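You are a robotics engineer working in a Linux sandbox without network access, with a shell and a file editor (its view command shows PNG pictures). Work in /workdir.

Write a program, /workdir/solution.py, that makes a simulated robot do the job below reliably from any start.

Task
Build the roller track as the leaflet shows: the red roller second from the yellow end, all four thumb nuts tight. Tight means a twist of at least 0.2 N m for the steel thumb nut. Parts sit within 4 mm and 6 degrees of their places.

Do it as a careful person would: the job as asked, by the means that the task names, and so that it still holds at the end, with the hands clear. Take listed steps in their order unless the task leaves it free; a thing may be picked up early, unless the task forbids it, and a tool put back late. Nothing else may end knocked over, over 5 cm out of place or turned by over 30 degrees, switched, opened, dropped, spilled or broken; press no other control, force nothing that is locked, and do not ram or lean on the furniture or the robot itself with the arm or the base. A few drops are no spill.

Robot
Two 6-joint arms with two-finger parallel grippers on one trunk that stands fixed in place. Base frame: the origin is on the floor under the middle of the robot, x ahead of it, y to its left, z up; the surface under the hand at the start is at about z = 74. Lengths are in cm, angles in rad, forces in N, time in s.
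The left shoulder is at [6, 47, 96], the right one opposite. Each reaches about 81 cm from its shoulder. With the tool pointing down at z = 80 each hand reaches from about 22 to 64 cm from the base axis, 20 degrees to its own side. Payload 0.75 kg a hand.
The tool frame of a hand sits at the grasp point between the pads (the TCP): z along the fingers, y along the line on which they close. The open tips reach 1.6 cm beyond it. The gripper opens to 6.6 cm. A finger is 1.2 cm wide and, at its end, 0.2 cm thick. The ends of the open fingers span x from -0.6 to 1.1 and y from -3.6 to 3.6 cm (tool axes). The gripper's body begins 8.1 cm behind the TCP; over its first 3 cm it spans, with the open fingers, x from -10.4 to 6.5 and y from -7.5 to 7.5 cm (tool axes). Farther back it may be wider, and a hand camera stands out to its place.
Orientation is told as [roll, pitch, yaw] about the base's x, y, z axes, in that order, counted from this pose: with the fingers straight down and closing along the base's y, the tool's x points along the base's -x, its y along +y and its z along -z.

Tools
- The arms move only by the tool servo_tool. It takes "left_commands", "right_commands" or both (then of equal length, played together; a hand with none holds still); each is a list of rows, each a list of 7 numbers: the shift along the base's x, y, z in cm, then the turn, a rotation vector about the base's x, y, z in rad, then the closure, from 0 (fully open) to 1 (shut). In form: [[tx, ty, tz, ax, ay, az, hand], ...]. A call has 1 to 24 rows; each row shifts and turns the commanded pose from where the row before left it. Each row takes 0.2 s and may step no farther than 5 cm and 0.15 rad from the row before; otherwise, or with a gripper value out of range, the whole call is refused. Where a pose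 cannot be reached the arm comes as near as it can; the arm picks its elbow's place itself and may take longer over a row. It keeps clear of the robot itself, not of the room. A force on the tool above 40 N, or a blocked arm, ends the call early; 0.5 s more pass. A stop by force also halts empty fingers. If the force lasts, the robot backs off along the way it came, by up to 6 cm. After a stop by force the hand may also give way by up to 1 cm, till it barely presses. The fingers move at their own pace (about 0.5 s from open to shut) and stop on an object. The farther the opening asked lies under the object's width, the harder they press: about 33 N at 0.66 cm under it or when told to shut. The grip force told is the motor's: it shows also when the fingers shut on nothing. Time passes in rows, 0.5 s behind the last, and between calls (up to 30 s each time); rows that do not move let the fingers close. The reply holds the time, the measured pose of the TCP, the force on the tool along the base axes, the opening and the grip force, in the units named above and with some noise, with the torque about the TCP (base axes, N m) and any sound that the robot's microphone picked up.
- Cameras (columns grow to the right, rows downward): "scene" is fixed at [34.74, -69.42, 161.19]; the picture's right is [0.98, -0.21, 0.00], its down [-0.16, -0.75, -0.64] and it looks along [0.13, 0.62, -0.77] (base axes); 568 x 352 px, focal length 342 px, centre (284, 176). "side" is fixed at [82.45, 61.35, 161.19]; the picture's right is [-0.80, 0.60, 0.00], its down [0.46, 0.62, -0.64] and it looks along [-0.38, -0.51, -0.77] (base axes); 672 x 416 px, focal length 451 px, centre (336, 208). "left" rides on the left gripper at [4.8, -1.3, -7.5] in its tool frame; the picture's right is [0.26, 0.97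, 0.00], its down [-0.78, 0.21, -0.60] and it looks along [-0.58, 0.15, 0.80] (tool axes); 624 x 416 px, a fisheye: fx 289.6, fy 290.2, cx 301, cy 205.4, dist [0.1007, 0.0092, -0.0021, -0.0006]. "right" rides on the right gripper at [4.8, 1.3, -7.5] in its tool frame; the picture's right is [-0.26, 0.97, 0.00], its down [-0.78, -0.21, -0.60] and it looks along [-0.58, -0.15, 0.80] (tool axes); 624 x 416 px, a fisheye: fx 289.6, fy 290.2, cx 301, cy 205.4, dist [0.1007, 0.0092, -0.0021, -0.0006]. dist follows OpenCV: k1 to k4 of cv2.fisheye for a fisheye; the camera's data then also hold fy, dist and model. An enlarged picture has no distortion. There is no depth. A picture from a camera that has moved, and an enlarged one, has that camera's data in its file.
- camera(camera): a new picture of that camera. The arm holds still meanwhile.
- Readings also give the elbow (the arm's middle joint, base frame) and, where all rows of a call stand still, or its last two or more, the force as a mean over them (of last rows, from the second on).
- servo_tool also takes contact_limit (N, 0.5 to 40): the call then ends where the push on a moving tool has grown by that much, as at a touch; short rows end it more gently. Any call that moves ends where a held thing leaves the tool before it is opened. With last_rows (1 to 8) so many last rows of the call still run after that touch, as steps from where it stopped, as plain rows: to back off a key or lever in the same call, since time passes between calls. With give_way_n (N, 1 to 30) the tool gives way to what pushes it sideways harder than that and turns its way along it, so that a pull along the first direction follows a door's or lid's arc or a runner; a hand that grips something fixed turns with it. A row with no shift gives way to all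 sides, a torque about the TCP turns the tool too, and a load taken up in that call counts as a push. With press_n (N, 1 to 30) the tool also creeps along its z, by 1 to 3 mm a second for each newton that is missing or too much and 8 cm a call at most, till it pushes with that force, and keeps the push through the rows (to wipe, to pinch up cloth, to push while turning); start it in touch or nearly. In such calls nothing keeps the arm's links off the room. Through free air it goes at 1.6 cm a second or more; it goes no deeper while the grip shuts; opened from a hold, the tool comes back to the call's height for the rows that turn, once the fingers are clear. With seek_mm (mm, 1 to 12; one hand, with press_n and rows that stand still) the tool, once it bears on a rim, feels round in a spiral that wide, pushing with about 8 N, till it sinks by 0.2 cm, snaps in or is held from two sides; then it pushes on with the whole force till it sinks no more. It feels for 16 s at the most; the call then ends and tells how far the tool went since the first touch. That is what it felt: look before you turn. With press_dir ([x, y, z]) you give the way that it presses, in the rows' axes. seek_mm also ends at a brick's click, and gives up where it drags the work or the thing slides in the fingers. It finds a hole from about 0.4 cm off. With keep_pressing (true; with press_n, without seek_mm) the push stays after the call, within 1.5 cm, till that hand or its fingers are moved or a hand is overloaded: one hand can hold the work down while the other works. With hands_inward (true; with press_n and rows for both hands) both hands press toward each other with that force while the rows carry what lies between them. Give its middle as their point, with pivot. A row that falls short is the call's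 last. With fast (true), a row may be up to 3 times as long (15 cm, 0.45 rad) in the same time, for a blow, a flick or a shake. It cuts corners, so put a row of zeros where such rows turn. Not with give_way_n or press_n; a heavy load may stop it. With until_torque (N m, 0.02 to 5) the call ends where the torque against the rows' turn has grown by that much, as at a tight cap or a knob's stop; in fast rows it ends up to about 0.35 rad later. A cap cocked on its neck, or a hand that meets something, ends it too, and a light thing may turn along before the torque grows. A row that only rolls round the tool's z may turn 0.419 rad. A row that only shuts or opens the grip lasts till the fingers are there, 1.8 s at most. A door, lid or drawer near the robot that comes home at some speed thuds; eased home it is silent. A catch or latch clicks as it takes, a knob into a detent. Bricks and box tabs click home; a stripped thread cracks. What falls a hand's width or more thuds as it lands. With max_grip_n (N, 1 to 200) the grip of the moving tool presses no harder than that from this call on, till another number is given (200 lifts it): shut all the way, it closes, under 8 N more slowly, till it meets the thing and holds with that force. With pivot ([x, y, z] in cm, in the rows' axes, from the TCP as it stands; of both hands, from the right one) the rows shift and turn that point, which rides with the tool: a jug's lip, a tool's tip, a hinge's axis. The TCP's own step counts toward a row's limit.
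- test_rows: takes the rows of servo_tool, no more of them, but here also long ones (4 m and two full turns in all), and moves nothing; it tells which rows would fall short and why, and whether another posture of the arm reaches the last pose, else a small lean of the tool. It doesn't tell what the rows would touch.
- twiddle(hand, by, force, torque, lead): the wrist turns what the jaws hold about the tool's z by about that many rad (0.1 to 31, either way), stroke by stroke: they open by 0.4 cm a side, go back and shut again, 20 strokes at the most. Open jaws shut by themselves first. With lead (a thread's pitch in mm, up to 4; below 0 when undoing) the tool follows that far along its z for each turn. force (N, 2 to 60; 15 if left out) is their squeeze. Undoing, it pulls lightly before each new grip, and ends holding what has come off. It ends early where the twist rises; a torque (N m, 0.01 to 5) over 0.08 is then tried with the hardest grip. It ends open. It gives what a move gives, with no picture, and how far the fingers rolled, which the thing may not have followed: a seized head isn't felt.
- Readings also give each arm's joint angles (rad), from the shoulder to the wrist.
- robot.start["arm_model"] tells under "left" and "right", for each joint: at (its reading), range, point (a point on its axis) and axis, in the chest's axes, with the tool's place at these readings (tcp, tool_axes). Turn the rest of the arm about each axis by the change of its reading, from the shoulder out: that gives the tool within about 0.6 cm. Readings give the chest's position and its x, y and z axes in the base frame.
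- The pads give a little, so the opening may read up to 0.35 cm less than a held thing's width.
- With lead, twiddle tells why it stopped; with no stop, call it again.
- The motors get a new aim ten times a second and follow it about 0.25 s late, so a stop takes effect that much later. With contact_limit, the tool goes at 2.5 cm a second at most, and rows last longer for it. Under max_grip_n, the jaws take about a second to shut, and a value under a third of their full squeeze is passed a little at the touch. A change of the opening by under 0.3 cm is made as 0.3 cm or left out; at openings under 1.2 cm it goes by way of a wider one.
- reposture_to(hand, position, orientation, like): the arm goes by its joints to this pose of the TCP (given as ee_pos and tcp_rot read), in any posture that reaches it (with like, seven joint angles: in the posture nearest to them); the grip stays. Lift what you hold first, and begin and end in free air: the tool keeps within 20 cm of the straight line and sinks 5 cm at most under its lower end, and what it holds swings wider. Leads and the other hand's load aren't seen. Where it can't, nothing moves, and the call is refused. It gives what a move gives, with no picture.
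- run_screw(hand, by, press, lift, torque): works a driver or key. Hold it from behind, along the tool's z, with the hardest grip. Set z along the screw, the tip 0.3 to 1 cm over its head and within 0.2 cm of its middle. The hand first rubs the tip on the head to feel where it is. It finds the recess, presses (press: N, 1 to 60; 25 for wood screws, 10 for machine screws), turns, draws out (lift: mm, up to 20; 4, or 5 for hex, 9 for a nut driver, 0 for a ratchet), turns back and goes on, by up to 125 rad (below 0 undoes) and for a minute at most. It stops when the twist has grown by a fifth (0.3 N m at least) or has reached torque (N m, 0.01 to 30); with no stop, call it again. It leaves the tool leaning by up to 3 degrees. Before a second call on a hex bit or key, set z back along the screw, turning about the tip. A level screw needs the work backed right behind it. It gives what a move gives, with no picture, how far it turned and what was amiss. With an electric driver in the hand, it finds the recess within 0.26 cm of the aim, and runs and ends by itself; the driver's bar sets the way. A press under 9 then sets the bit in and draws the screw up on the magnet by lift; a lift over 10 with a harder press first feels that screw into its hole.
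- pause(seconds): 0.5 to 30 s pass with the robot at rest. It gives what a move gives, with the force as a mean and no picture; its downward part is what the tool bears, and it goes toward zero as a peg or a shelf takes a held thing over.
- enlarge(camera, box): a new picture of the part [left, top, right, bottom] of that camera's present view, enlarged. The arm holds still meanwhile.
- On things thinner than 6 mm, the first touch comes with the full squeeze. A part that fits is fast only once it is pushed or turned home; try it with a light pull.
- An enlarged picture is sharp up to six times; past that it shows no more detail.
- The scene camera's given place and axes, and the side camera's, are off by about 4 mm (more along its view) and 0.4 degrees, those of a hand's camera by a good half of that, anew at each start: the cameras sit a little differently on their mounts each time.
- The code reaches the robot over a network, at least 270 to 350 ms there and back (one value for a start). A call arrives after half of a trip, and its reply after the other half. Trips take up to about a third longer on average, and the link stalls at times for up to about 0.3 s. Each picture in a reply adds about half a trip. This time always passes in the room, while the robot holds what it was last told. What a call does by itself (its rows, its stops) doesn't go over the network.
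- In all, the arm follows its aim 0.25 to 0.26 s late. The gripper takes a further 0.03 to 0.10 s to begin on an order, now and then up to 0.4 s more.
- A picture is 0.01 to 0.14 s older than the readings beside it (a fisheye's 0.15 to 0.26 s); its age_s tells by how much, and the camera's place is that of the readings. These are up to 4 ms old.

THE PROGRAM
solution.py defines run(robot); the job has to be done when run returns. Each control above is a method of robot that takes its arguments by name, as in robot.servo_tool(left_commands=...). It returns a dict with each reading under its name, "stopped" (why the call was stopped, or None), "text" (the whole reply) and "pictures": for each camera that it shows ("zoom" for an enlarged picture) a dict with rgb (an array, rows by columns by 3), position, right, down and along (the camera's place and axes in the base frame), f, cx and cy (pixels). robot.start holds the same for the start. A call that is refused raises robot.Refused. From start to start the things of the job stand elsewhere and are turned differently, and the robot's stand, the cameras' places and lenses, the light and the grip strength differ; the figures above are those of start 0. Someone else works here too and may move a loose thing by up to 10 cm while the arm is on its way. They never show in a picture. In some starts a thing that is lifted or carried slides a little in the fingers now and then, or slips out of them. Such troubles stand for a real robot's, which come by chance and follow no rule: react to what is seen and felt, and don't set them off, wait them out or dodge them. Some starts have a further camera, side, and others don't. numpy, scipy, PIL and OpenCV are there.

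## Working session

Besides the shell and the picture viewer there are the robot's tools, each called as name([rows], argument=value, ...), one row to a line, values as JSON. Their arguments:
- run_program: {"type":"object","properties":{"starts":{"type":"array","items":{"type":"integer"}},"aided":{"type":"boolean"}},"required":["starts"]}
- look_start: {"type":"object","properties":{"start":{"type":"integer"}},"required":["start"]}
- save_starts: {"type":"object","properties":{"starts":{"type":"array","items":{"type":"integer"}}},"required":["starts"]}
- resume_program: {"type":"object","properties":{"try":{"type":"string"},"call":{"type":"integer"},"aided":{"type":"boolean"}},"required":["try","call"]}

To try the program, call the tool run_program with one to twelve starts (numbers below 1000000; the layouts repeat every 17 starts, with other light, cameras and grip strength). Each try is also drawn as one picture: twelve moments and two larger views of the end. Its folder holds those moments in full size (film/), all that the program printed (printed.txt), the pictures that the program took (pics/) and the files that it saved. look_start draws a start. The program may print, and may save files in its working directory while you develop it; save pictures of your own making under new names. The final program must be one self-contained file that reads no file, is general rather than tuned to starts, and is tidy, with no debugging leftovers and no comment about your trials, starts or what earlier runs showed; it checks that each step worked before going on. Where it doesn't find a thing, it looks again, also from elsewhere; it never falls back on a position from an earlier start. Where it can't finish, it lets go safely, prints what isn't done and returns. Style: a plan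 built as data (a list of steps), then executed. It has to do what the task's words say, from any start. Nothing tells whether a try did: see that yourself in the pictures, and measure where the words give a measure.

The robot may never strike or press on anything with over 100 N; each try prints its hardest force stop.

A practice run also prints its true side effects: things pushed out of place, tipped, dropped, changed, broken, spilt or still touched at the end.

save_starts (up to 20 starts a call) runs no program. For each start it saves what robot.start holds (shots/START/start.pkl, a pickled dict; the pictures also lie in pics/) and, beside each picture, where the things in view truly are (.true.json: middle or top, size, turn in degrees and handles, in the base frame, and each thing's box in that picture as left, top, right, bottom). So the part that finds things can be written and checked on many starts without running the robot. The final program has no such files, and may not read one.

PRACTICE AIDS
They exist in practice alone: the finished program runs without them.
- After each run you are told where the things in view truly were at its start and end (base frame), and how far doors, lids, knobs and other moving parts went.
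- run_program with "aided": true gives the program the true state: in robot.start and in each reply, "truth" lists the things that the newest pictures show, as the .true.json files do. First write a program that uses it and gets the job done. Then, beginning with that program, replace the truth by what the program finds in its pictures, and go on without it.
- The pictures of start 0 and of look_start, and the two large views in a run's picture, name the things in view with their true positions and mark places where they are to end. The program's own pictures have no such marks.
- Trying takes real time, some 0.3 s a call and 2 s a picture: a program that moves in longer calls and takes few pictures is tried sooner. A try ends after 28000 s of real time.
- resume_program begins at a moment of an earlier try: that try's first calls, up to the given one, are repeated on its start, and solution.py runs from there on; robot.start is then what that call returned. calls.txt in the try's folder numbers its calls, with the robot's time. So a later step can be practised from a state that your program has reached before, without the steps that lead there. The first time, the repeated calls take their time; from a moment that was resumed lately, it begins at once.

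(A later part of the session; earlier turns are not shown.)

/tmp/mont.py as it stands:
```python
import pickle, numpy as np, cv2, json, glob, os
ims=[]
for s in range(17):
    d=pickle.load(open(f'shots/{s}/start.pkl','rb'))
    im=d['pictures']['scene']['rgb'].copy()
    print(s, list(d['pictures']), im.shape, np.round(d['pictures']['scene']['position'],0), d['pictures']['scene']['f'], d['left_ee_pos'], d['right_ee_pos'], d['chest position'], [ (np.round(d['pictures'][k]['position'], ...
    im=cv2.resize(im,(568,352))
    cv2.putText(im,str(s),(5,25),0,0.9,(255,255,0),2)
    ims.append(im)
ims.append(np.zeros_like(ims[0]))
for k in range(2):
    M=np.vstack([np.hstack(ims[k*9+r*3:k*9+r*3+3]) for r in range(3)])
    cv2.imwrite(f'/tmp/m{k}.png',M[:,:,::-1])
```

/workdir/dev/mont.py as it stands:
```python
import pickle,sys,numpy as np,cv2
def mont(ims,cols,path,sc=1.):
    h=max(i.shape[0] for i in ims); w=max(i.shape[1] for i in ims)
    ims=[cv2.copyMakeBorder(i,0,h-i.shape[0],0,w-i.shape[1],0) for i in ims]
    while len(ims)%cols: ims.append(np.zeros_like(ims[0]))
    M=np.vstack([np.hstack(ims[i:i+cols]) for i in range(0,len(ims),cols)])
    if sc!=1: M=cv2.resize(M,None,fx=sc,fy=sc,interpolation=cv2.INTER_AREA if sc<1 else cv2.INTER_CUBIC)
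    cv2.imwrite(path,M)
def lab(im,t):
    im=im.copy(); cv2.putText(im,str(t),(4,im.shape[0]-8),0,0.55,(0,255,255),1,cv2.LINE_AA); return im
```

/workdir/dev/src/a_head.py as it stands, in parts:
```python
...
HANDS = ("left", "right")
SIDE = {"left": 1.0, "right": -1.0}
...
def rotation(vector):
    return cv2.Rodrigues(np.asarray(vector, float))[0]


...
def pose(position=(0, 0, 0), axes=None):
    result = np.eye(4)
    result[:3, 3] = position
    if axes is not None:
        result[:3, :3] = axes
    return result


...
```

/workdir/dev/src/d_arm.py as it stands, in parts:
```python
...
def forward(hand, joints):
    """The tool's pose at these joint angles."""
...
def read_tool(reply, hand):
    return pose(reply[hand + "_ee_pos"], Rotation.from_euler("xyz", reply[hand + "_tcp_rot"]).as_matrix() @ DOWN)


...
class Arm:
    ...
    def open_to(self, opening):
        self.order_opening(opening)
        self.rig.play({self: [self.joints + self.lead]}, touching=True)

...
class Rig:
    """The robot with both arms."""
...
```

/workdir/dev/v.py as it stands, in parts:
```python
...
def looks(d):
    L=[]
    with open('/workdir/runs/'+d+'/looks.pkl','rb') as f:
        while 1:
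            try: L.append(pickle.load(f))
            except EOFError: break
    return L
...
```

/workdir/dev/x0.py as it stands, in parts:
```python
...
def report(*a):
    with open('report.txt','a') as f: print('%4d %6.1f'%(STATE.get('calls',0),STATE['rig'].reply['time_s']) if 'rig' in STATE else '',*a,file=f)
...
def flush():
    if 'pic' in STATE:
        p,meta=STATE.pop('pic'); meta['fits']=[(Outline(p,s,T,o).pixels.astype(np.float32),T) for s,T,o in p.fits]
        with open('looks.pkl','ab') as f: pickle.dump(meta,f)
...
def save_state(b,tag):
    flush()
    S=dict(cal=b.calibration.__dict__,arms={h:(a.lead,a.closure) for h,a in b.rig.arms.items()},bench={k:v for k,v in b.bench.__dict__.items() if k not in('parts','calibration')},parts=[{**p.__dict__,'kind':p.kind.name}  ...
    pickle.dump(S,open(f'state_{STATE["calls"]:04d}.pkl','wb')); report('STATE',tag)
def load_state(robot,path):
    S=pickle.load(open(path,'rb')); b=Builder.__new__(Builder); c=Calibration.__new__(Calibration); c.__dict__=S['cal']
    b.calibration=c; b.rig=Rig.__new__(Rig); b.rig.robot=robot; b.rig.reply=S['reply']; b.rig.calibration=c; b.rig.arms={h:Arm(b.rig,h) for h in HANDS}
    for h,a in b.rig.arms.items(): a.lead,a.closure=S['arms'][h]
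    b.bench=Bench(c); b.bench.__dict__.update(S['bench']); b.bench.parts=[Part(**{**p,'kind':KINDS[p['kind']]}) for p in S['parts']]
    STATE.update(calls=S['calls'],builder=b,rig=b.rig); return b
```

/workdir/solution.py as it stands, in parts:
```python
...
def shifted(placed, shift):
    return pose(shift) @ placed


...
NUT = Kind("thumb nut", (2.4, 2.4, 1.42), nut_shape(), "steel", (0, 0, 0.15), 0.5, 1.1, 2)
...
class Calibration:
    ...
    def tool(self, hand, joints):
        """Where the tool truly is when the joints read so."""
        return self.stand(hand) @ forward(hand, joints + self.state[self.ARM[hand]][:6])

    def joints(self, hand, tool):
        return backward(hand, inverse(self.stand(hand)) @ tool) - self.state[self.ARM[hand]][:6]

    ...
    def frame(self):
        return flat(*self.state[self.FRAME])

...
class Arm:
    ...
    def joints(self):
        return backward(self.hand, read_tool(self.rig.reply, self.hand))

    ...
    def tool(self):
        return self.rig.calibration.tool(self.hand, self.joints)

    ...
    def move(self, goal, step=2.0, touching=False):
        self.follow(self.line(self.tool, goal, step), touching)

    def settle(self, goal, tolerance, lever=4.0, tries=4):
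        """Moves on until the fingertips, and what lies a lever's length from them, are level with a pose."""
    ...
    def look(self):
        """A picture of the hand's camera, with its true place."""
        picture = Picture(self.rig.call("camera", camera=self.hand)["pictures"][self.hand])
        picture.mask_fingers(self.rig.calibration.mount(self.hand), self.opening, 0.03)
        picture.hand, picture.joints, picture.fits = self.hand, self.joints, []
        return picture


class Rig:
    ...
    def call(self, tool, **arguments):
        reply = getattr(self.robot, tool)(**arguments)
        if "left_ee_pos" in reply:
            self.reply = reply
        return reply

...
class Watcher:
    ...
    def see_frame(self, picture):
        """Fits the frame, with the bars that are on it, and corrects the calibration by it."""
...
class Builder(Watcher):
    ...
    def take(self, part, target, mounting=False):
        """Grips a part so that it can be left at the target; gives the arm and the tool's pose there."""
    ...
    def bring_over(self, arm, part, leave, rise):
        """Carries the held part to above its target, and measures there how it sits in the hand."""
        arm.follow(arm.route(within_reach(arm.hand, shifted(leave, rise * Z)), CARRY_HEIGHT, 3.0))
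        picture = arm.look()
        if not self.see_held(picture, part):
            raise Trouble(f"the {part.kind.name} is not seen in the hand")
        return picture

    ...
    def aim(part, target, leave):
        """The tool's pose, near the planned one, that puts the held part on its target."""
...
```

View /tmp/v.png

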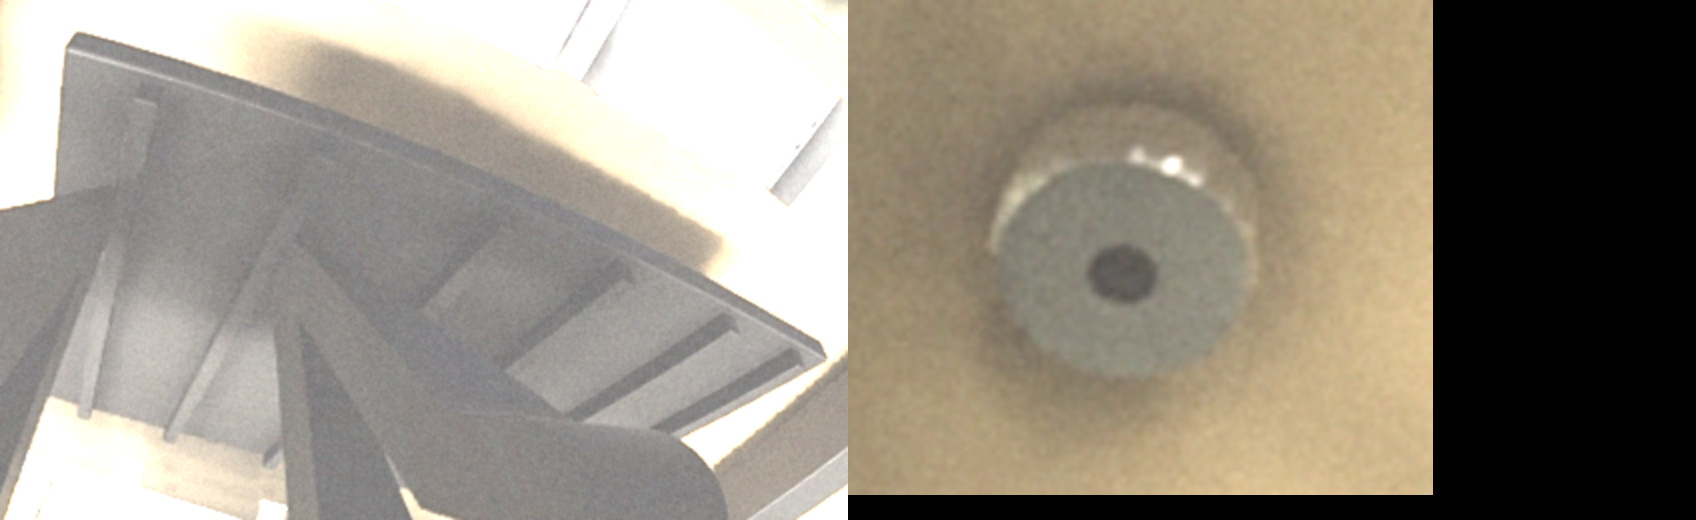

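```bash
cd /workdir/runs; sed -n '/draw_frame/,$p' 010_start105/report.txt | cut -c1-150 | grep -v STATE
```

```text
 146  268.7 DO draw_frame []
 166  306.8   frame left q 0.88 n 322 [-2.   1.   0.2 -1.   0.2 -3.7]
 168  311.2   frame left q 0.70 n 626 [ 0.  -0.8  0.8 -1.7 -0.   1.2]
 171  319.0   frame right q 0.87 n 301 [ 0.2  0.3 -0.1 -0.1  0.1  1. ]
 173  323.5   frame right q 0.69 n 648 [ 0.6 -0.3  0.7 -1.8 -1.8 -0.2]
 173  323.5 DO mount ['red roller']
 176  331.5   part red roller q 0.95 n 130 [ -0.9   0.6   0.5   0.    0.9 -10.3]
 184  340.8   held red roller q 0.93 n 75 [ 0.1  0.   0.5 -0.  -2.  -3.9] [-2.9  0.   0.8]
 186  346.2   held red roller q 0.89 n 75 [-0.  -0.   0.1  0.  -1.5  0.9] [-2.9  0.   0.8]
 186  346.2   frame left q 0.72 n 182 [-0.   1.   0.2  0.9  1.1 -2.9]
 190  351.6    insert red roller 0.30000000000000004 0.15 0.27 [ 0.8 -0.8] [-1.7 19.8  5.1 -2.6 -1.6  0.4]
 191  352.6    insert red roller -0.2 0.15 0.34 [ 0.6 -0.8] [ 2.  21.5  2.9 -2.7 -2.9  6.1]
 195  357.8   frame left q 0.72 n 309 [-0.2  0.2  0.1  1.6  2.6 -1.5]
 195  357.8   part red roller q 0.92 n 130 [-0.7  0.3  0.2 -0.   2.   1.1]
 195  357.8    seated True [-0.7  0.3  0.2 -0.   0.1  0.1]
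 195  357.8 DO mount ['plain roller']
 197  363.3   part plain roller q 0.63 n 131 [-0.4 -0.6  1.1  0.  -0.4 -8.4]
 202  369.7   held plain roller q 0.70 n 76 [ -0.4   0.2   1.   -0.2  -1.4 -14.1] [-2.9  0.1  0.9]
 205  377.1   held plain roller q 0.76 n 76 [ 0.2 -0.2 -0.5  0.1  6.3 -0.4] [-2.9  0.   0.8]
 205  377.1   frame left q 0.59 n 90 [-0.5  0.2 -0.   0.5  1.9 -0.7]
 209  382.6    insert plain roller 0.30000000000000004 0.15 0.02 [-1.2  0.2] [-0.2 19.2 -3.3 -2.   5.1 -1. ]
 210  383.8    insert plain roller -0.2 0.15 0.34 [-1.3 -0.9] [ -6.6  24.2 -11.6   0.1  -2.4  -8.7]
 214  388.9   frame left q 0.69 n 272 [-0.4  0.1 -0.   0.   1.8 -0.6]
 214  388.9   part plain roller q 0.89 n 129 [ 1.   0.2  1.1 -0.  -1.1  1.5]
 214  388.9    seated True [ 1.   0.2  1.1  0.  -0.1  0.1]
 214  388.9 DO mount ['plain roller']
 216  393.6   part plain roller q 0.86 n 130 [ -0.3   0.9   0.4  -0.    1.1 -10.2]
 223  402.1   held plain roller q 0.83 n 76 [-0.4  0.1 -0.2 -0.1 -0.4 -8.1] [-2.8  0.   0.9]
 225  408.2   held plain roller q 0.74 n 76 [-0.1  0.1  0.2 -0.1 -1.3  0.5] [-2.9  0.   0.9]
 225  408.2   frame left q 0.66 n 188 [ 0.3  0.1  0.5 -1.   0.5  0.5]
 232  417.1    insert plain roller 0.30000000000000004 0.15 -0.02 [-1.4  0.3] [-3.1 14.7 -7.6 -0.9 -6.8 -2.4]
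 233  418.2    insert plain roller -0.2 0.15 0.34 [ 1.5 -0.7] [-0.9 19.5 -5.  -1.2 -4.  -2.3]
 237  423.2   frame left q 0.70 n 348 [ 0.1  0.1  0.4  1.1  0.3 -0.1]
 237  423.2   part plain roller q 0.78 n 129 [-1.4  0.3  1.1  0.   1.3 -0.4]
 237  423.2    seated True [-1.4  0.3  1.1  0.   0.1 -0. ]
 237  423.2 DO mount ['plain roller']
 240  432.3   part plain roller q 0.94 n 126 [-1.   1.5  0.6 -0.   0.4  0.5]
 247  440.1   held plain roller q 0.88 n 77 [-0.3  0.8  0.3 -0.8 -4.1  4.9] [-2.9  0.1  1.2]
 249  445.9   held plain roller q 0.82 n 76 [-0.  -0.1  0.4  0.1 -5.2 -1.5] [-2.9  0.1  1.2]
 249  445.9   frame right q 0.74 n 190 [ 0.2 -0.   0.3 -1.7  0.8  0.5]
 254  452.2    insert plain roller 0.30000000000000004 0.15 0.19 [0.5 0.5] [ 1.5 18.8  3.2  4.9  0.3 -4.4]
 255  453.3    insert plain roller -0.2 0.15 0.24 [0.5 0.5] [-2.  20.9 -1.1  3.9  2.2 -7.7]
 259  457.6   frame right q 0.75 n 350 [ 0.1  0.1 -0.6 -0.6  0.1  0.7]
 259  457.6   part plain roller q 0.88 n 128 [-0.5 -0.7  0.3  0.   3.1 -2.1]
 259  457.6    seated True [-0.5 -0.7  0.3  0.   0.2 -0.1]
 259  457.6 DO mount ['plain roller']
 261  462.4   part plain roller q 0.94 n 128 [ 0.   1.6  0.7 -0.  -0.4 -0.1]
 267  469.5   held plain roller q 0.83 n 77 [-0.9  0.4  0.1 -0.4 -3.2  6. ] [-2.7  0.   0.9]
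 269  475.3   held plain roller q 0.83 n 76 [-0.   0.1  0.1 -0.  -0.7 -0.8] [-2.7  0.   0.9]
 269  475.3   frame right q 0.82 n 154 [ 0.1 -0.2 -0.1 -1.4 -0.6  0. ]
 271  478.5    insert plain roller 0.30000000000000004 0.15 -0.14 [-1.1  0.4] [ 2.6 12.5  4.  -5.7 -0.7  6.6]
 272  479.5    insert plain roller -0.2 0.15 0.23 [-1.1  0.6] [ 1.6 20.1  2.1 -9.3 -5.6  6.4]
 276  483.8   frame right q 0.77 n 282 [ 0.3 -0.1 -0.3 -1.3 -0.2  0.6]
 276  483.8   part plain roller q 0.94 n 125 [ 1.4 -0.8  0.4  0.   1.9 -0.4]
 276  483.8    seated True [ 1.4 -0.8  0.4  0.   0.1 -0. ]
 276  483.8 DO mount ['plain roller']
 278  489.1   part plain roller q 0.92 n 128 [-0.2  1.8  1.7 -0.   3.   1.1]
 285  497.7   held plain roller q 0.93 n 73 [-0.2  0.7  0.4 -0.5  2.5 -3.9] [-2.9  0.1  0.8]
 287  503.4   held plain roller q 0.86 n 73 [-0.  -0.   0.2  0.  -1.8 -0. ] [-2.9  0.1  0.9]
 287  503.4   frame right q 0.78 n 82 [ 0.3 -0.5  0.4 -1.4 -0.5 -0.8]
 291  508.7    insert plain roller 0.30000000000000004 0.15 -0.15 [-0.5  0.1] [-2.5 11.1  4.3 -4.2 -1.   2.8]
 292  509.7    insert plain roller -0.2 0.15 0.28 [-0.2  0.5] [-2.8 20.3  3.8 -2.3 -8.5  5. ]
 296  514.3   frame right q 0.66 n 262 [ 0.  -0.2  0.  -0.9  1.1 -0.6]
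 296  514.3   part plain roller q 0.92 n 126 [ 0.6 -0.5  1.1 -0.  -1.  -0.6]
 296  514.3    seated True [ 0.6 -0.5  1.1 -0.  -0.1 -0. ]
 296  514.3 DO mount ['end stop']
 299  523.4   part end stop q 1.00 n 107 [0.7 0.2 0.2 0.1 0.  8.7]
 305  530.3   held end stop q 0.78 n 60 [ 0.2 -0.1 -0.5  0.3 14.  -5.5] [-0.1 -0.   1.9]
 307  536.0   held end stop q 0.82 n 60 [-0.2  0.1  0.5  0.8 -6.2  3.2] [-0.1  0.   1.9]
 307  536.0   frame left q 1.00 n 21 [-0.5 -0.2  0.3 -0.7  1.5  0. ]
 311  541.1    insert end stop 1.5000000000000002 0.15 -0.31 [-0.7 -0.3] [-2.6  5.4  8.6 -5.9 -4.4  0.7]
 312  542.6    insert end stop -0.2 0.15 0.24 [-0.5 -0.2] [ -1.9  16.   12.5  -5.6 -18.9   1.4]
 316  548.1   frame left q 0.71 n 182 [-0.3  0.6  0.7 -0.2  1.9 -1.3]
 316  548.1   part end stop q 0.93 n 105 [ 0.2  0.1  0.3  0.4 -0.4 -0.2]
 316  548.1    seated True [ 0.2  0.1  0.3  0.  -0.  -0. ]
 316  548.1 DO mount ['entry block']
 319  555.4   part entry block q 0.83 n 100 [-1.1 -0.8  0.6 -0.6  3.1  1.4]
 324  560.9   held entry block q 0.87 n 67 [-0.3  0.6  0.6 -0.3  2.1  1.7] [-0.3  0.1  1.9]
 326  565.6   held entry block q 0.67 n 67 [ 0.  -0.1  0.2  0.1 -2.7 -1.7] [-0.3  0.1  1.9]
 326  565.6   frame right q 0.00 n 0 [0. 0. 0. 0. 0. 0.]
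 330  570.9    insert entry block 1.5000000000000002 0.15 -0.02 [ 0.6 -0.1] [-1.9 13.9  4.4  5.8 -1.1 -1.1]
 331  572.4    insert entry block -0.2 0.15 0.19 [0.8 0. ] [ -1.2  15.1  12.    3.9 -13.8  -0.2]
 335  577.3   frame right q 0.57 n 191 [-0.2  0.2  0.7 -2.  -0.1  0.9]
 335  577.3   part entry block q 0.56 n 102 [ 0.1  0.1  0.3 -0.   0.6 -1.4]
 335  577.3    seated True [ 0.1  0.1  0.3 -0.   0.  -0.1]
 335  577.3 DO mount ['rail']
 338  584.4   part rail q 0.62 n 232 [-0.8  3.9 -0.3  0.4 -3.9  0.6]
 343  590.2   held rail q 0.83 n 93 [ 0.3  1.1 -1.3  0.1 -4.8 11.1] [-6.   0.   1.2]
 345  596.6   held rail q 0.80 n 90 [-0.5 -0.3 -0.6 -0.  10.1 -5. ] [-6.1  0.   1.2]
 345  596.6   frame left q 0.89 n 66 [-0.7 -0.1  0.4  1.1  1.4  1.5]
 349  602.2    insert rail 2.5999999999999996 0.15 0.38 [0.1 0.2] [ 3.1 24.6 -2.7  0.2  0.5 -4.5]
 350  604.1    insert rail -0.2 0.15 0.42 [0.4 0.2] [  2.3  29.9 -12.2  -1.2  10.3  -7.7]
 351  609.2    insert rail -0.2 0.25 0.25 [0.8 1. ] [-0.6 -3.4 -7.   0.7  5.3 -3.4]
 355  613.5   frame left q 0.83 n 409 [ 0.2 -0.4  0.1  0.8  0.9  2.6]
 355  613.5   part rail q 0.84 n 200 [ 0.9 -0.4 -0.6  0.3  3.8  1.5]
 355  613.5    seated True [ 0.9 -0.4 -0.6  0.   0.2  0.1]
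 355  613.5 DO mount ['rail']
 357  619.7   part rail q 0.70 n 238 [ 0.3 -0.5  0.1  3.3 -5.  -4.7]
 363  627.3   held rail q 0.83 n 81 [ 0.1  0.1  0.3  0.1 -0.8  4.6] [-5.9 -0.   1.4]
 366  635.5   held rail q 0.89 n 83 [ 0.  -0.3 -0.8  0.2  8.7 -4.4] [-5.9 -0.   1.4]
 366  635.5   frame left q 0.79 n 248 [ 0.3 -0.4  0.2 -0.7  0.1  0.9]
 371  641.9    insert rail 2.5999999999999996 0.15 0.85 [ 0.8 -2.1] [ 2.4 28.7  8.8 -5.5 -6.6  8.5]
 372  647.0    insert rail 2.5999999999999996 0.25 0.87 [ 1.1 -3. ] [ 1.1  0.2 10.1 -2.8 -3.8 16.8]
 373  652.1    insert rail 2.5999999999999996 0.35 0.2 [1.1 0. ] [ 5.  -8.7  2.3 -5.3  1.7 14.2]
 374  654.0    insert rail -0.2 0.15 0.34 [0.7 0.7] [ 5.2 25.6 -4.5 -6.6  4.8 13.2]
 378  659.1   frame left q 0.75 n 597 [ 0.1  0.1 -0.1  0.1  1.6 -6.2]
 378  659.1   part rail q 0.91 n 200 [ 0.6  0.1  1.2 -1.4 -5.9 -4.5]
 378  659.1    seated True [ 0.6  0.1  1.2 -0.1 -0.3 -0.3]
```

```bash
cd /workdir/dev; python - <<'E'
from v import *
for m in looks('010_start105'):
    h=[p for p in m['parts'] if p[2] is not None]
    if h: print(m['call'],h[0][0][:7],m['opening'],end=' | ')
E
cat > x4.py <<'E'
def tr(b,arm,tag):
    p=arm.look(); T=b.rig.last['truth']; n=STATE['nut']; s=(b.calibration.frame()@n.seat)[:3,3]
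    c=[t for t in T if 'nut' in t['name'] and np.linalg.norm(np.array(t['centre'][:2])-s[:2])<4]
    report('  ',tag,[(t['centre'],t['yaw'],{k:v for k,v in t.items() if k not in('centre','yaw','name','size','box')}) for t in c],'tool',10*(arm.tool[:3,3]-s),'j6 %.2f open %.2f'%(arm.joints[5],arm.opening))
def say(r): report('   REPLY',' | '.join(l for l in r['text'].split('\n') if not l.startswith(('left_','right_','chest','time'))),r['left_wrist_force'],r['right_wrist_force'],r['left_ft_torque'],r['right_ft_torque'])
def run(robot):
    b=load_state(robot,'/workdir/runs/010_start105/state_0378.pkl') if os.path.exists('/workdir/runs/010_start105/state_0378.pkl') else load_state(robot,BLOB())
    nuts=[p for p in b.bench.parts if p.kind is NUT]
    n=STATE['nut']=nuts[3]
    arm,leave=b.take(n,b.calibration.frame()@n.seat,True)
    b.see_frame(b.bring_over(arm,n,leave,3.1))
    goal=b.aim(n,b.calibration.frame()@n.seat,leave)
    above=shifted(goal,1.55*Z); arm.move(above); arm.settle(above,0.08,1,6)
    tr(b,arm,'above'); save_state(b,'above')
    arm.move(shifted(goal,0.5*Z),0.5,touching=True); tr(b,arm,'pressed'); save_state(b,'pressed')
    for by in (3,6.3,31,31):
        say(b.rig.call('twiddle',hand=arm.hand,by=by,lead=1,torque=0.3)); tr(b,arm,'twiddled')
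    flush()
E
cat > mk.sh <<'E'
#!/bin/bash
# mk.sh test.py [state.pkl]
cd /workdir/dev; cat src/*.py x0.py xa.py $1 > ../solution.py
if [ -n "$2" ]; then python - $2 >> ../solution.py <<'P'
import sys,base64,zlib
print("def BLOB():\n    import base64,zlib\n    open('in.pkl','wb').write(zlib.decompress(base64.b64decode(%r))); return 'in.pkl'"%base64.b64encode(zlib.compress(open(sys.argv[1],'rb').read())).decode())
P
fi
python -c "import ast;ast.parse(open('../solution.py').read())"
E
chmod +x mk.sh; ./mk.sh x4.py ../runs/010_start105/state_0378.pkl; tail -2 ../runs/010_start105/calls.txt
```

```text
25 rail 2.14 | 28 rail 2.14 | 44 rail 2.14 | 47 rail 2.14 | 60 entry b 2.11 | 63 entry b 2.11 | 77 entry b 2.11 | 80 entry b 2.11 | 92 thumb n 2.38 | 94 thumb n 2.36 | 108 thumb n 2.39 | 110 thumb n 2.39 | 124 thumb n 2.39 | 126 thumb n 2.39 | 140 thumb n 2.39 | 142 thumb n 2.39 | 184 red rol 2.9 | 186 red rol 2.9 | 202 plain r 2.88 | 205 plain r 2.88 | 223 plain r 2.88 | 225 plain r 2.88 | 247 plain r 2.88 | 249 plain r 2.86 | 267 plain r 2.88 | 269 plain r 2.88 | 285 plain r 2.86 | 287 plain r 2.86 | 305 end sto 2.12 | 307 end sto 2.12 | 324 entry b 2.11 | 326 entry b 2.11 | 343 rail 2.14 | 345 rail 2.14 | 363 rail 2.14 | 366 rail 2.14 | 377 659.1 s servo_tool
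378 659.5 s camera
```

resume_program(try="010_start105", call=378, aided=true)

```text
start 105: the program ran to its end; ended at 808 s after 30 calls; force stops 0; side effects: rt nut3 is still touched; picture: runs/011_start105/film.png
truly, at the start (base frame, cm): track frame middle [52.4, 2.9, 78.0], turned 87.0 degrees; plain roller middle [55.9, 44.2, 75.5], turned -98.0 degrees; plain roller middle [49.2, 30.8, 76.1], turned -91.0 degrees; plain roller middle [55.4, -23.2, 76.1], turned -108.0 degrees; plain roller middle [53.5, -28.9, 76.1], turned -108.0 degrees; brake roller middle [49.1, 24.8, 76.1], turned -91.0 degrees; plain roller middle [51.7, -34.6, 76.1], turned -108.0 degrees; guide rail middle [27.5, 1.9, 75.1], turned -91.0 degrees; guide rail middle [34.4, 2.6, 75.1], turned -86.0 degrees; end stop middle [36.0, 27.5, 76.3], turned -8.0 degrees; entry block middle [28.8, 33.5, 75.3], turned 15.0 degrees; steel thumb nut middle [38.3, -27.4, 74.7], turned 64.0 degrees; steel thumb nut middle [31.0, -37.4, 74.7], turned -32.0 degrees; steel thumb nut middle [32.2, -21.1, 74.7], turned 178.0 degrees; steel thumb nut middle [53.3, -43.8, 74.7], turned -54.0 degrees; roller rest middle [53.5, -28.9, 74.5], turned -108.0 degrees
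truly, at the end (base frame, cm): track frame middle [36.4, -0.2, 78.0], turned 90.0 degrees; plain roller middle [36.4, 12.3, 78.2], turned -90.0 degrees; plain roller middle [36.6, 2.3, 78.2], turned -90.0 degrees; plain roller middle [36.5, -2.7, 78.2], turned -90.0 degrees; plain roller middle [36.3, -7.7, 78.2], turned -90.0 degrees; brake roller middle [36.6, 7.3, 78.2], turned -90.0 degrees; plain roller middle [36.3, -12.7, 78.2], turned -90.0 degrees; guide rail middle [45.1, -0.2, 79.9], turned -90.0 degrees; guide rail middle [27.7, -0.1, 79.9], turned -91.0 degrees; end stop middle [36.5, 15.6, 79.3], turned 90.0 degrees; entry block middle [36.3, -16.0, 78.3], turned -90.0 degrees; steel thumb nut middle [29.9, 27.2, 74.7], turned 120.0 degrees; steel thumb nut middle [31.0, -37.4, 74.7], turned -32.0 degrees; steel thumb nut middle [28.6, 20.9, 74.7], turned 176.0 degrees; steel thumb nut middle [45.1, -10.3, 82.3], turned 32.0 degrees; roller rest middle [53.5, -28.9, 74.5], turned -108.0 degrees
```

```bash
cd /workdir/dev; cat ../runs/011_start105/report.txt | cut -c1-700; cat ../runs/011_start105/calls.txt | tail -32 | tr '\n' ';'; python - <<'E'
from v import *
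print([m['call'] for m in looks('011_start105')])
E
```

```text
 381  667.1   part thumb nut q 0.85 n 78 [ 1.6  1.7  0.8 -0.7 -0.5 -0. ]
 388  674.9   held thumb nut q 0.69 n 48 [ 0.3  0.5 -0.6 -0.1 -0.5 -0.2] [-0.1  0.1  1.4]
 390  680.9   held thumb nut q 0.79 n 47 [-0.1  0.3  0.4 -0.   3.4 -0.1] [-0.1  0.1  1.4]
 390  680.9   frame right q 0.74 n 107 [ 0.2 -0.   0.6  0.4 -0.5  4. ]
 398  689.5    above [([45.1, -10.3, 83.0], 0.0, {'tilt': 0, 'foot_top_z': [82.3, 83.8]})] tool [-0.5 -1.2 27.3] j6 -0.22 open 2.39
 398  689.5 STATE above
 400  691.6    pressed [([45.2, -10.2, 82.7], -1.0, {'tilt': 2, 'foot_top_z': [81.9, 83.5]})] tool [ 1.   0.  24.4] j6 -0.22 open 2.39
 400  691.6 STATE pressed
 401  720.3 STOPPED the arm has no room for the strokes
 401  720.3    REPLY fingers rolled: 2.845 | strokes: 5 | stopped: the arm has no room for the strokes [1.0, 0.6, -0.5] [1.7, 1.8, 2.2] [0.04, -0.05, -0.02] [-0.27, 0.07, 0.01]
 402  720.3    twiddled [([45.1, -10.3, 82.3], -165.0, {'tilt': 0, 'foot_top_z': [81.5, 83.1]})] tool [-0.3 -1.5 19.4] j6 3.06 open 2.41
 403  745.4 STOPPED the arm has no room for the strokes
 403  745.4    REPLY fingers rolled: 0.052 | strokes: 3 | stopped: the arm has no room for the strokes [0.0, 0.3, 0.3] [0.3, 0.8, -0.2] [0.02, 0.04, -0.01] [0.01, -0.21, 0.03]
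 404  745.4    twiddled [([45.1, -10.3, 82.3], -166.0, {'tilt': 0, 'foot_top_z': [81.5, 83.1]})] tool [-0.8 -1.6 18.4] j6 3.06 open 2.39
 405  782.4 STOPPED the arm has no room for the strokes
 405  782.4    REPLY fingers rolled: 2.827 | strokes: 4 | stopped: the arm has no room for the strokes [0.7, 0.1, 0.3] [-2.4, -2.0, -0.4] [-0.04, -0.02, 0.02] [0.1, -0.03, 0.01]
 406  782.4    twiddled [([45.1, -10.3, 82.3], 34.0, {'tilt': 0, 'foot_top_z': [81.5, 83.0]})] tool [ 1.1  0.8 18.7] j6 2.90 open 2.41
 407  807.3 STOPPED the arm has no room for the strokes
 407  807.3    REPLY fingers rolled: 0.052 | strokes: 3 | stopped: the arm has no room for the strokes [-0.2, 0.4, -0.6] [5.5, 5.0, 1.5] [0.02, 0.01, -0.01] [-0.14, 0.18, 0.0]
 408  807.3    twiddled [([45.1, -10.3, 82.3], 32.0, {'tilt': 0, 'foot_top_z': [81.5, 83.0]})] tool [ 1.3  0.3 17.5] j6 3.03 open 2.38
377 659.1 s servo_tool;378 659.5 s camera;379 663.6 s servo_tool;380 667.1 s servo_tool;381 667.5 s camera;382 669.0 s servo_tool;383 670.3 s servo_tool;384 671.4 s servo_tool;385 672.5 s servo_tool;386 673.6 s servo_tool;387 674.9 s servo_tool;388 675.3 s camera;389 680.9 s servo_tool;390 681.3 s camera;391 682.8 s servo_tool;392 683.9 s servo_tool;393 685.0 s servo_tool;394 686.1 s servo_tool;395 687.2 s servo_tool;396 688.4 s servo_tool;397 689.5 s servo_tool;398 689.9 s camera;399 691.6 s servo_tool;400 692.0 s camera;401 720.3 s twiddle;402 720.7 s camera;403 745.4 s twiddle;404 745.8 s camera;405 782.4 s twiddle;406 782.8 s camera;407 807.3 s twiddle;408 807.7 s camera;[381, 388, 390, 398, 400, 402, 404, 406, 408]
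```

```bash
cd /workdir/dev; python v.py 011_start105:390,398r,400r,402r 2
```

```text
(no output)
```

View /tmp/v.png

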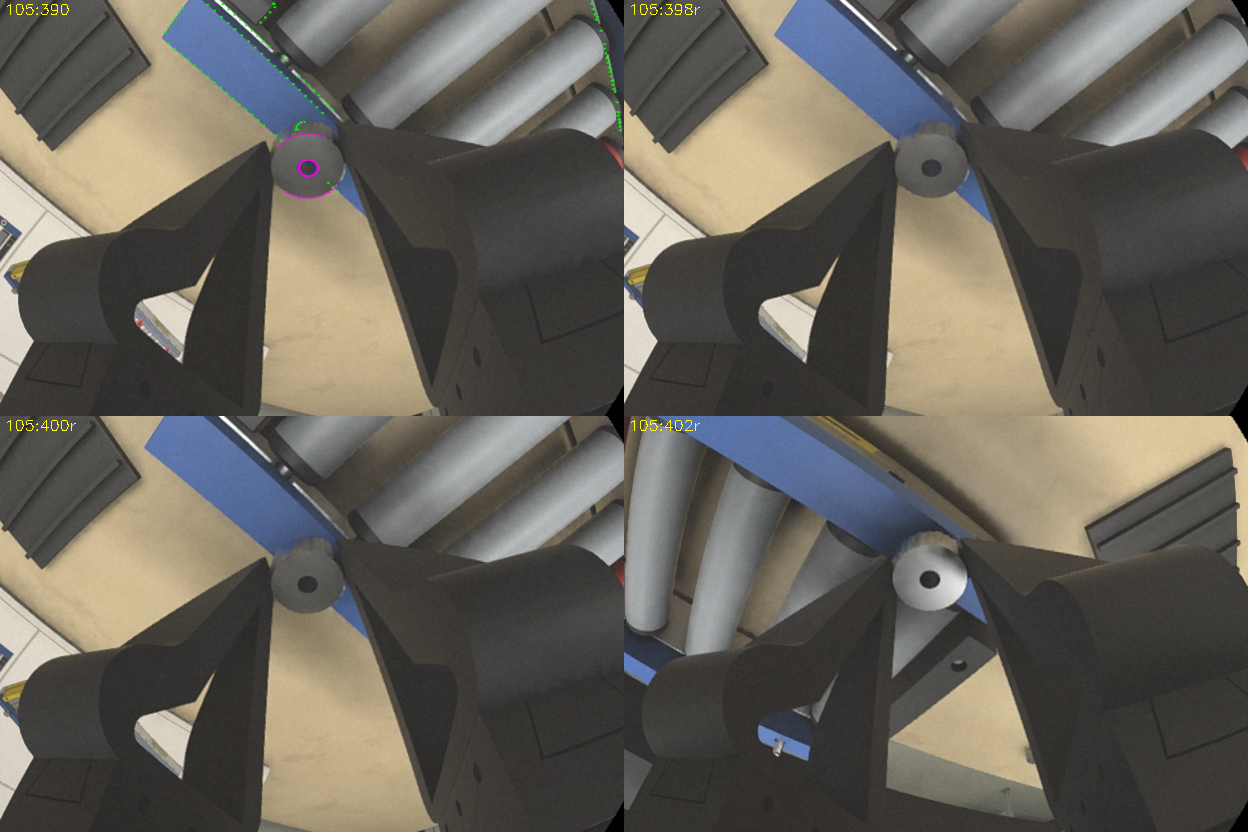

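```bash
cd /workdir/dev; python - <<'E'
import pickle
s=pickle.load(open('../shots/0/start.pkl','rb'))
for j in s['arm_model']['right']['joints'] if 'joints' in s['arm_model']['right'] else []: print(j)
print(s['arm_model']['right'].keys())
E
cat > x4.py <<'E'
def tr(b,arm,tag):
    p=arm.look(); T=b.rig.last['truth']; n=STATE['nut']; s=(b.calibration.frame()@n.seat)[:3,3]
    c=[t for t in T if 'nut' in t['name'] and np.linalg.norm(np.array(t['centre'][:2])-s[:2])<4]
    report('  ',tag,[(t['centre'],t['yaw'],t['tilt'],t['foot_top_z']) for t in c],'tool',10*(arm.tool[:3,3]-s),'j6 %.2f open %.2f'%(arm.joints[5],arm.opening))
def say(r,h): report('   REPLY',' | '.join(l for l in r['text'].split('\n') if not l.startswith(('left_','right_','chest','time'))),r[h+'_wrist_force'],r[h+'_ft_torque'],r[h+'_gripper_force'],'j6',r[h+'_joint angles'][-1])
def roll(b,arm,ang,step,sink=0,**k):
    n=int(abs(ang)/step)+1; ax=forward(arm.hand,arm.joints+arm.lead)[:3,2]
    r=b.rig.call('servo_tool',**{arm.hand+'_commands':[[0,0,-sink/n,*(ax*ang/n).tolist(),arm.closure]]*n},**k); say(r,arm.hand); return r
def run(robot):
    b=load_state(robot,BLOB())
    nuts=[p for p in b.bench.parts if p.kind is NUT]
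    for i in (3,2):
        n=STATE['nut']=nuts[i]
        arm,leave=b.take(n,b.calibration.frame()@n.seat,True); sg=-SIDE[arm.hand]
        b.see_frame(b.bring_over(arm,n,leave,3.1))
        roll(b,arm,-2.6-sg*arm.joints[5],0.4)
        leave=arm.tool; b.see_frame(arm.look())
        goal=b.aim(n,b.calibration.frame()@n.seat,leave)
        above=shifted(goal,1.55*Z); arm.move(above); arm.settle(above,0.1,1,6)
        tr(b,arm,'above')
        arm.move(shifted(goal,0.3*Z),0.5,touching=True); tr(b,arm,'pressed')
        for k in range(11):
            r=roll(b,arm,2.6-sg*arm.joints[5],0.3,until_torque=0.3); tr(b,arm,'turned')
            if r['stopped']: 
                say(b.rig.call('pause',seconds=0.5),arm.hand)
                r=roll(b,arm,0.3,0.05,until_torque=0.5); tr(b,arm,'more'); break
            arm.open_to(3.3); roll(b,arm,-2.6-sg*arm.joints[5],0.4)
            g=pose((b.calibration.frame()@n.seat)[:3,3]+(1.3+max(0,0.4-0.08*k))*Z,arm.tool[:3,:3]); g=pose(g[:3,3],rotation(np.cross(g[:3,2],-Z))@g[:3,:3])
            arm.move(g); arm.open_to(0); report('      regrip',10*(arm.tool-g)[:3,3],arm.opening)
        n.held=None; n.mounted=True; arm.open_to(3.5); arm.move(shifted(arm.tool,4*Z)); tr(b,arm,'left')
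    flush()
E
./mk.sh x4.py ../runs/010_start105/state_0378.pkl
```

```text
dict_keys(['at', 'range', 'point', 'axis', 'slides', 'tcp', 'tool_axes'])
```

resume_program(try="010_start105", call=378, aided=true)

```text
start 105: the program crashed; ended at 771 s after 66 calls; force stops 1, the hardest at 48 N; side effects: none; picture: runs/012_start105/film.png
truly, at the start (base frame, cm): track frame middle [52.4, 2.9, 78.0], turned 87.0 degrees; plain roller middle [55.9, 44.2, 75.5], turned -98.0 degrees; plain roller middle [49.2, 30.8, 76.1], turned -91.0 degrees; plain roller middle [55.4, -23.2, 76.1], turned -108.0 degrees; plain roller middle [53.5, -28.9, 76.1], turned -108.0 degrees; brake roller middle [49.1, 24.8, 76.1], turned -91.0 degrees; plain roller middle [51.7, -34.6, 76.1], turned -108.0 degrees; guide rail middle [27.5, 1.9, 75.1], turned -91.0 degrees; guide rail middle [34.4, 2.6, 75.1], turned -86.0 degrees; end stop middle [36.0, 27.5, 76.3], turned -8.0 degrees; entry block middle [28.8, 33.5, 75.3], turned 15.0 degrees; steel thumb nut middle [38.3, -27.4, 74.7], turned 64.0 degrees; steel thumb nut middle [31.0, -37.4, 74.7], turned -32.0 degrees; steel thumb nut middle [32.2, -21.1, 74.7], turned 178.0 degrees; steel thumb nut middle [53.3, -43.8, 74.7], turned -54.0 degrees; roller rest middle [53.5, -28.9, 74.5], turned -108.0 degrees
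truly, at the end (base frame, cm): track frame middle [37.1, 0.7, 78.0], turned 86.0 degrees; plain roller middle [37.8, 13.2, 78.2], turned -94.0 degrees; plain roller middle [37.4, 3.2, 78.2], turned -94.0 degrees; plain roller middle [37.0, -1.8, 78.2], turned -94.0 degrees; plain roller middle [36.5, -6.7, 78.2], turned -94.0 degrees; brake roller middle [37.7, 8.2, 78.2], turned -94.0 degrees; plain roller middle [36.2, -11.7, 78.2], turned -94.0 degrees; guide rail middle [45.7, 0.2, 79.9], turned -94.0 degrees; guide rail middle [28.6, 1.4, 79.9], turned -94.0 degrees; end stop middle [38.2, 16.5, 79.3], turned 86.0 degrees; entry block middle [36.0, -15.1, 78.3], turned -94.0 degrees; steel thumb nut middle [29.9, 27.2, 74.7], turned 120.0 degrees; steel thumb nut middle [31.0, -37.4, 74.7], turned -32.0 degrees; steel thumb nut middle [29.2, 11.3, 82.2], turned -179.0 degrees; steel thumb nut middle [45.1, -9.9, 82.3], turned -123.0 degrees; roller rest middle [49.2, 30.8, 74.5], turned -91.0 degrees
Traceback (most recent call last):
  File "solution.py", line 1311, in run
    arm.move(g); arm.open_to(0); report('      regrip',10*(arm.tool-g)[:3,3],arm.opening)
                 ~~~~~~~~~~~^^^
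  File "solution.py", line 725, in open_to
    self.rig.play({self: [self.joints + self.lead]}, touching=True)
    ~~~~~~~~~~~~~^^^^^^^^^^^^^^^^^^^^^^^^^^^^^^^^^^^^^^^^^^^^^^^^^^
  File "solution.py", line 759, in play
    raise Trouble(f"a move was stopped: {stopped}")
<run_path>.Trouble: a move was stopped: stopped in row 1 (left hand): the force on the tool passed its limit at 48 N (the readings are from after the stop); the commanded pose is now the measured one
```

```bash
cd /workdir/dev; cat ../runs/012_start105/report.txt | cut -c1-260
```

```text
 381  667.1   part thumb nut q 0.86 n 78 [ 1.6  1.5  0.8 -1.  -0.6 -0. ]
 390  677.0   held thumb nut q 0.81 n 47 [-0.1  0.5 -0.9 -0.2 -1.2  0.7] [0.3 0.1 1.5]
 392  682.8   held thumb nut q 0.81 n 47 [-0.1  0.2  0.5  0.2  3.7  0.3] [0.3 0.1 1.5]
 392  682.8   frame right q 0.70 n 102 [-1.1 -0.1 -0.2 -0.9  3.7  5. ]
 393  685.9    REPLY right joints allow a turn about the tool's z of: [5.585, -0.349] [-10.5, -10.2, -0.1] [0.18, -0.04, -0.01] 27.2 j6 -2.597
 394  685.9   frame right q 0.77 n 311 [-0.1 -0.5  0.9  3.1  0.9  2.3]
 397  688.9    above [([45.1, -10.1, 83.1], 135.0, 0, [82.3, 83.9])] tool [-2.4  0.7 29.8] j6 -2.58 open 2.39
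 399  691.3    pressed [([45.1, -10.3, 82.3], 135.0, 0, [81.6, 83.1])] tool [-2.7 -0.9 21.8] j6 -2.57 open 2.39
 400  696.3    REPLY right joints allow a turn about the tool's z of: [0.349, -5.585] [9.5, 7.8, 8.5] [-0.01, 0.14, -0.01] 27.3 j6 2.571
 401  696.3    turned [([45.1, -10.3, 82.3], -147.0, 0, [81.5, 83.0])] tool [ 0.2 -0.1 20.4] j6 2.57 open 2.32
 403  701.6    REPLY right joints allow a turn about the tool's z of: [5.585, -0.349] [9.9, 8.3, -2.4] [0.03, -0.04, -0.03] 0.0 j6 -2.578
 405  704.1       regrip [-1.  -0.3 10.4] 2.32
 406  706.2 STOPPED stopped in row 4 (right hand): the held thing left the tool; the commanded pose is now the measured one
 406  706.2    REPLY right joints allow a turn about the tool's z of: [4.538, -1.571] | stopped in row 4 (right hand): the held thing left the tool; the commanded pose is now the measured one [4.5, 3.3, 1.6] [-0.08, 0.16, -0.01] 19.8 j6 -1.47
 407  706.2    turned [([45.1, -10.3, 82.3], -119.0, 0, [81.5, 83.0])] tool [-3.7  2.6 35. ] j6 -1.47 open 0.00
 408  708.1    REPLY  [0.0, 0.0, -0.6] [0.07, -0.17, 0.02] 19.9 j6 -1.47
 409  710.2    REPLY right joints allow a turn about the tool's z of: [4.189, -1.745] [-3.1, -3.2, -0.6] [0.07, -0.19, 0.02] 19.4 j6 -1.173
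 410  710.2    more [([45.1, -10.3, 82.3], -119.0, 0, [81.5, 83.0])] tool [-3.7  1.2 35. ] j6 -1.17 open 0.00
 413  713.8    left [([45.1, -10.3, 82.3], -119.0, 0, [81.5, 83.0])] tool [-5.2 -1.1 74.6] j6 -1.17 open 3.49
 416  722.5   part thumb nut q 0.96 n 78 [-0.8  0.8 -0.1 -0.5 -0.   0. ]
 421  728.3   held thumb nut q 0.98 n 46 [-0.   0.2 -0.7 -0.8 -0.9 -0. ] [-0.   0.   1.3]
 423  732.6   held thumb nut q 0.98 n 46 [-0.2  0.   0.2 -0.6  1.9  0. ] [-0.   0.   1.3]
 423  732.6   frame left q 0.69 n 403 [-0.1  0.5 -0.1  0.6 -0.5 -0.7]
 424  735.9    REPLY left joints allow a turn about the tool's z of: [5.585, -0.349] [-3.5, 6.1, 0.9] [-0.13, -0.15, -0.06] 26.9 j6 2.608
 425  735.9   frame left q 0.63 n 115 [-0.6  0.4 -0.3  0.9  0.7 -3.2]
 430  741.1    above [([27.7, 9.9, 83.1], -38.0, 2, [82.3, 83.9])] tool [-0.6 -0.7 27.8] j6 2.59 open 2.39
 432  743.4    pressed [([27.8, 9.8, 82.3], -39.0, 0, [81.6, 83.1])] tool [ 0.2 -1.6 18.6] j6 2.59 open 2.38
 433  748.5    REPLY left joints allow a turn about the tool's z of: [0.349, -5.585] [3.6, -5.6, 10.4] [0.23, 0.07, -0.01] 26.6 j6 -2.585
 434  748.5    turned [([27.8, 9.8, 82.3], 18.0, 0, [81.5, 83.0])] tool [ 0.8 -1.7 15.3] j6 -2.58 open 2.32
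 436  754.6    REPLY left joints allow a turn about the tool's z of: [5.585, -0.349] [-4.6, -16.8, -1.9] [0.34, 0.38, -0.52] 0.0 j6 2.519
 438  757.6       regrip [4.9 7.  5.3] 2.34
 439  763.0    REPLY left joints allow a turn about the tool's z of: [0.349, -5.585] [-5.4, -2.2, 4.2] [0.24, 0.34, 0.1] 26.8 j6 -2.559
 440  763.0    turned [([29.2, 11.3, 82.2], 168.0, 0, [81.5, 83.0])] tool [12.4 13.5 25.5] j6 -2.56 open 2.34
 442  768.4    REPLY left joints allow a turn about the tool's z of: [5.585, -0.524] [3.0, -3.3, 0.2] [0.19, 0.15, -0.06] 0.0 j6 2.545
 444  771.2 STOPPED stopped in row 1 (left hand): the force on the tool passed its limit at 48 N (the readings are from after the stop); the commanded pose is now the measured one
```

```bash
cd /workdir/dev; cat > x5.py <<'E'
def run(robot):
    rig=Rig(robot)
    for h in HANDS:
        a=rig.arms[h]; q0=a.joints; T0=read_tool(rig.reply,h); sg=-SIDE[h]; report(h,q0*1000)
        ax=T0[:3,2] if h=='left' else -Z
        def roll(ang):
            n=int(abs(ang)/.4)+1
            r=rig.call('servo_tool',**{h+'_commands':[[0,0,0,*(ax*ang/n).tolist(),0]]*n})
            report('roll %.1f'%ang,(a.joints-q0)[:5]*1000,'j6 %.2f'%a.joints[5],10*(read_tool(r,h)-T0)[:3,3],r[h+'_wrist_force'],r['stopped'])
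        roll(0); roll(-2.6-sg*q0[5])
        for k in range(4): roll(1.3)
        roll(-5.2); roll(5.2); roll(-2.6)
        r=rig.call('servo_tool',**{h+'_commands':[[0,0,1,0,0,0,0]]*3},contact_limit=0.5); report(r['stopped'])
        q0=a.joints; T0=read_tool(rig.reply,h); ax=T0[:3,2]
        roll(0); roll(-2.6-sg*q0[5])
        for k in range(4): roll(1.3)
        roll(-5.2); roll(5.2); roll(-2.6)
    r=rig.call('twiddle',hand='right',by=6,lead=1); report(r['text'])
E
./mk.sh x5.py
```

```text
(no output)
```

run_program(starts=[105], aided=true)

```text
start 105: the program ran to its end; ended at 87 s after 39 calls; force stops 0; side effects: none; picture: runs/013_start105/film.png
truly, at the start (base frame, cm): track frame middle [52.4, 2.9, 78.0], turned 87.0 degrees; plain roller middle [55.9, 44.2, 75.5], turned -98.0 degrees; plain roller middle [49.2, 30.8, 76.1], turned -91.0 degrees; plain roller middle [55.4, -23.2, 76.1], turned -108.0 degrees; plain roller middle [53.5, -28.9, 76.1], turned -108.0 degrees; brake roller middle [49.1, 24.8, 76.1], turned -91.0 degrees; plain roller middle [51.7, -34.6, 76.1], turned -108.0 degrees; guide rail middle [27.5, 1.9, 75.1], turned -91.0 degrees; guide rail middle [34.4, 2.6, 75.1], turned -86.0 degrees; end stop middle [36.0, 27.5, 76.3], turned -8.0 degrees; entry block middle [28.8, 33.5, 75.3], turned 15.0 degrees; steel thumb nut middle [38.3, -27.4, 74.7], turned 64.0 degrees; steel thumb nut middle [31.0, -37.4, 74.7], turned -32.0 degrees; steel thumb nut middle [32.2, -21.1, 74.7], turned 178.0 degrees; steel thumb nut middle [53.3, -43.8, 74.7], turned -54.0 degrees; roller rest middle [53.5, -28.9, 74.5], turned -108.0 degrees
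truly, at the end (base frame, cm): track frame middle [52.4, 2.9, 78.0], turned 87.0 degrees; plain roller middle [55.9, 44.2, 75.5], turned -98.0 degrees; plain roller middle [49.2, 30.8, 76.1], turned -91.0 degrees; plain roller middle [55.4, -23.2, 76.1], turned -108.0 degrees; plain roller middle [53.5, -28.9, 76.1], turned -108.0 degrees; brake roller middle [49.1, 24.8, 76.1], turned -91.0 degrees; plain roller middle [51.7, -34.6, 76.1], turned -108.0 degrees; guide rail middle [27.5, 1.9, 75.1], turned -91.0 degrees; guide rail middle [34.4, 2.6, 75.1], turned -86.0 degrees; end stop middle [36.0, 27.5, 76.3], turned -8.0 degrees; entry block middle [28.8, 33.5, 75.3], turned 15.0 degrees; steel thumb nut middle [38.3, -27.4, 74.7], turned 64.0 degrees; steel thumb nut middle [31.0, -37.4, 74.7], turned -32.0 degrees; steel thumb nut middle [32.2, -21.1, 74.7], turned 178.0 degrees; steel thumb nut middle [53.3, -43.8, 74.7], turned -54.0 degrees; roller rest middle [53.5, -28.9, 74.5], turned -108.0 degrees
```

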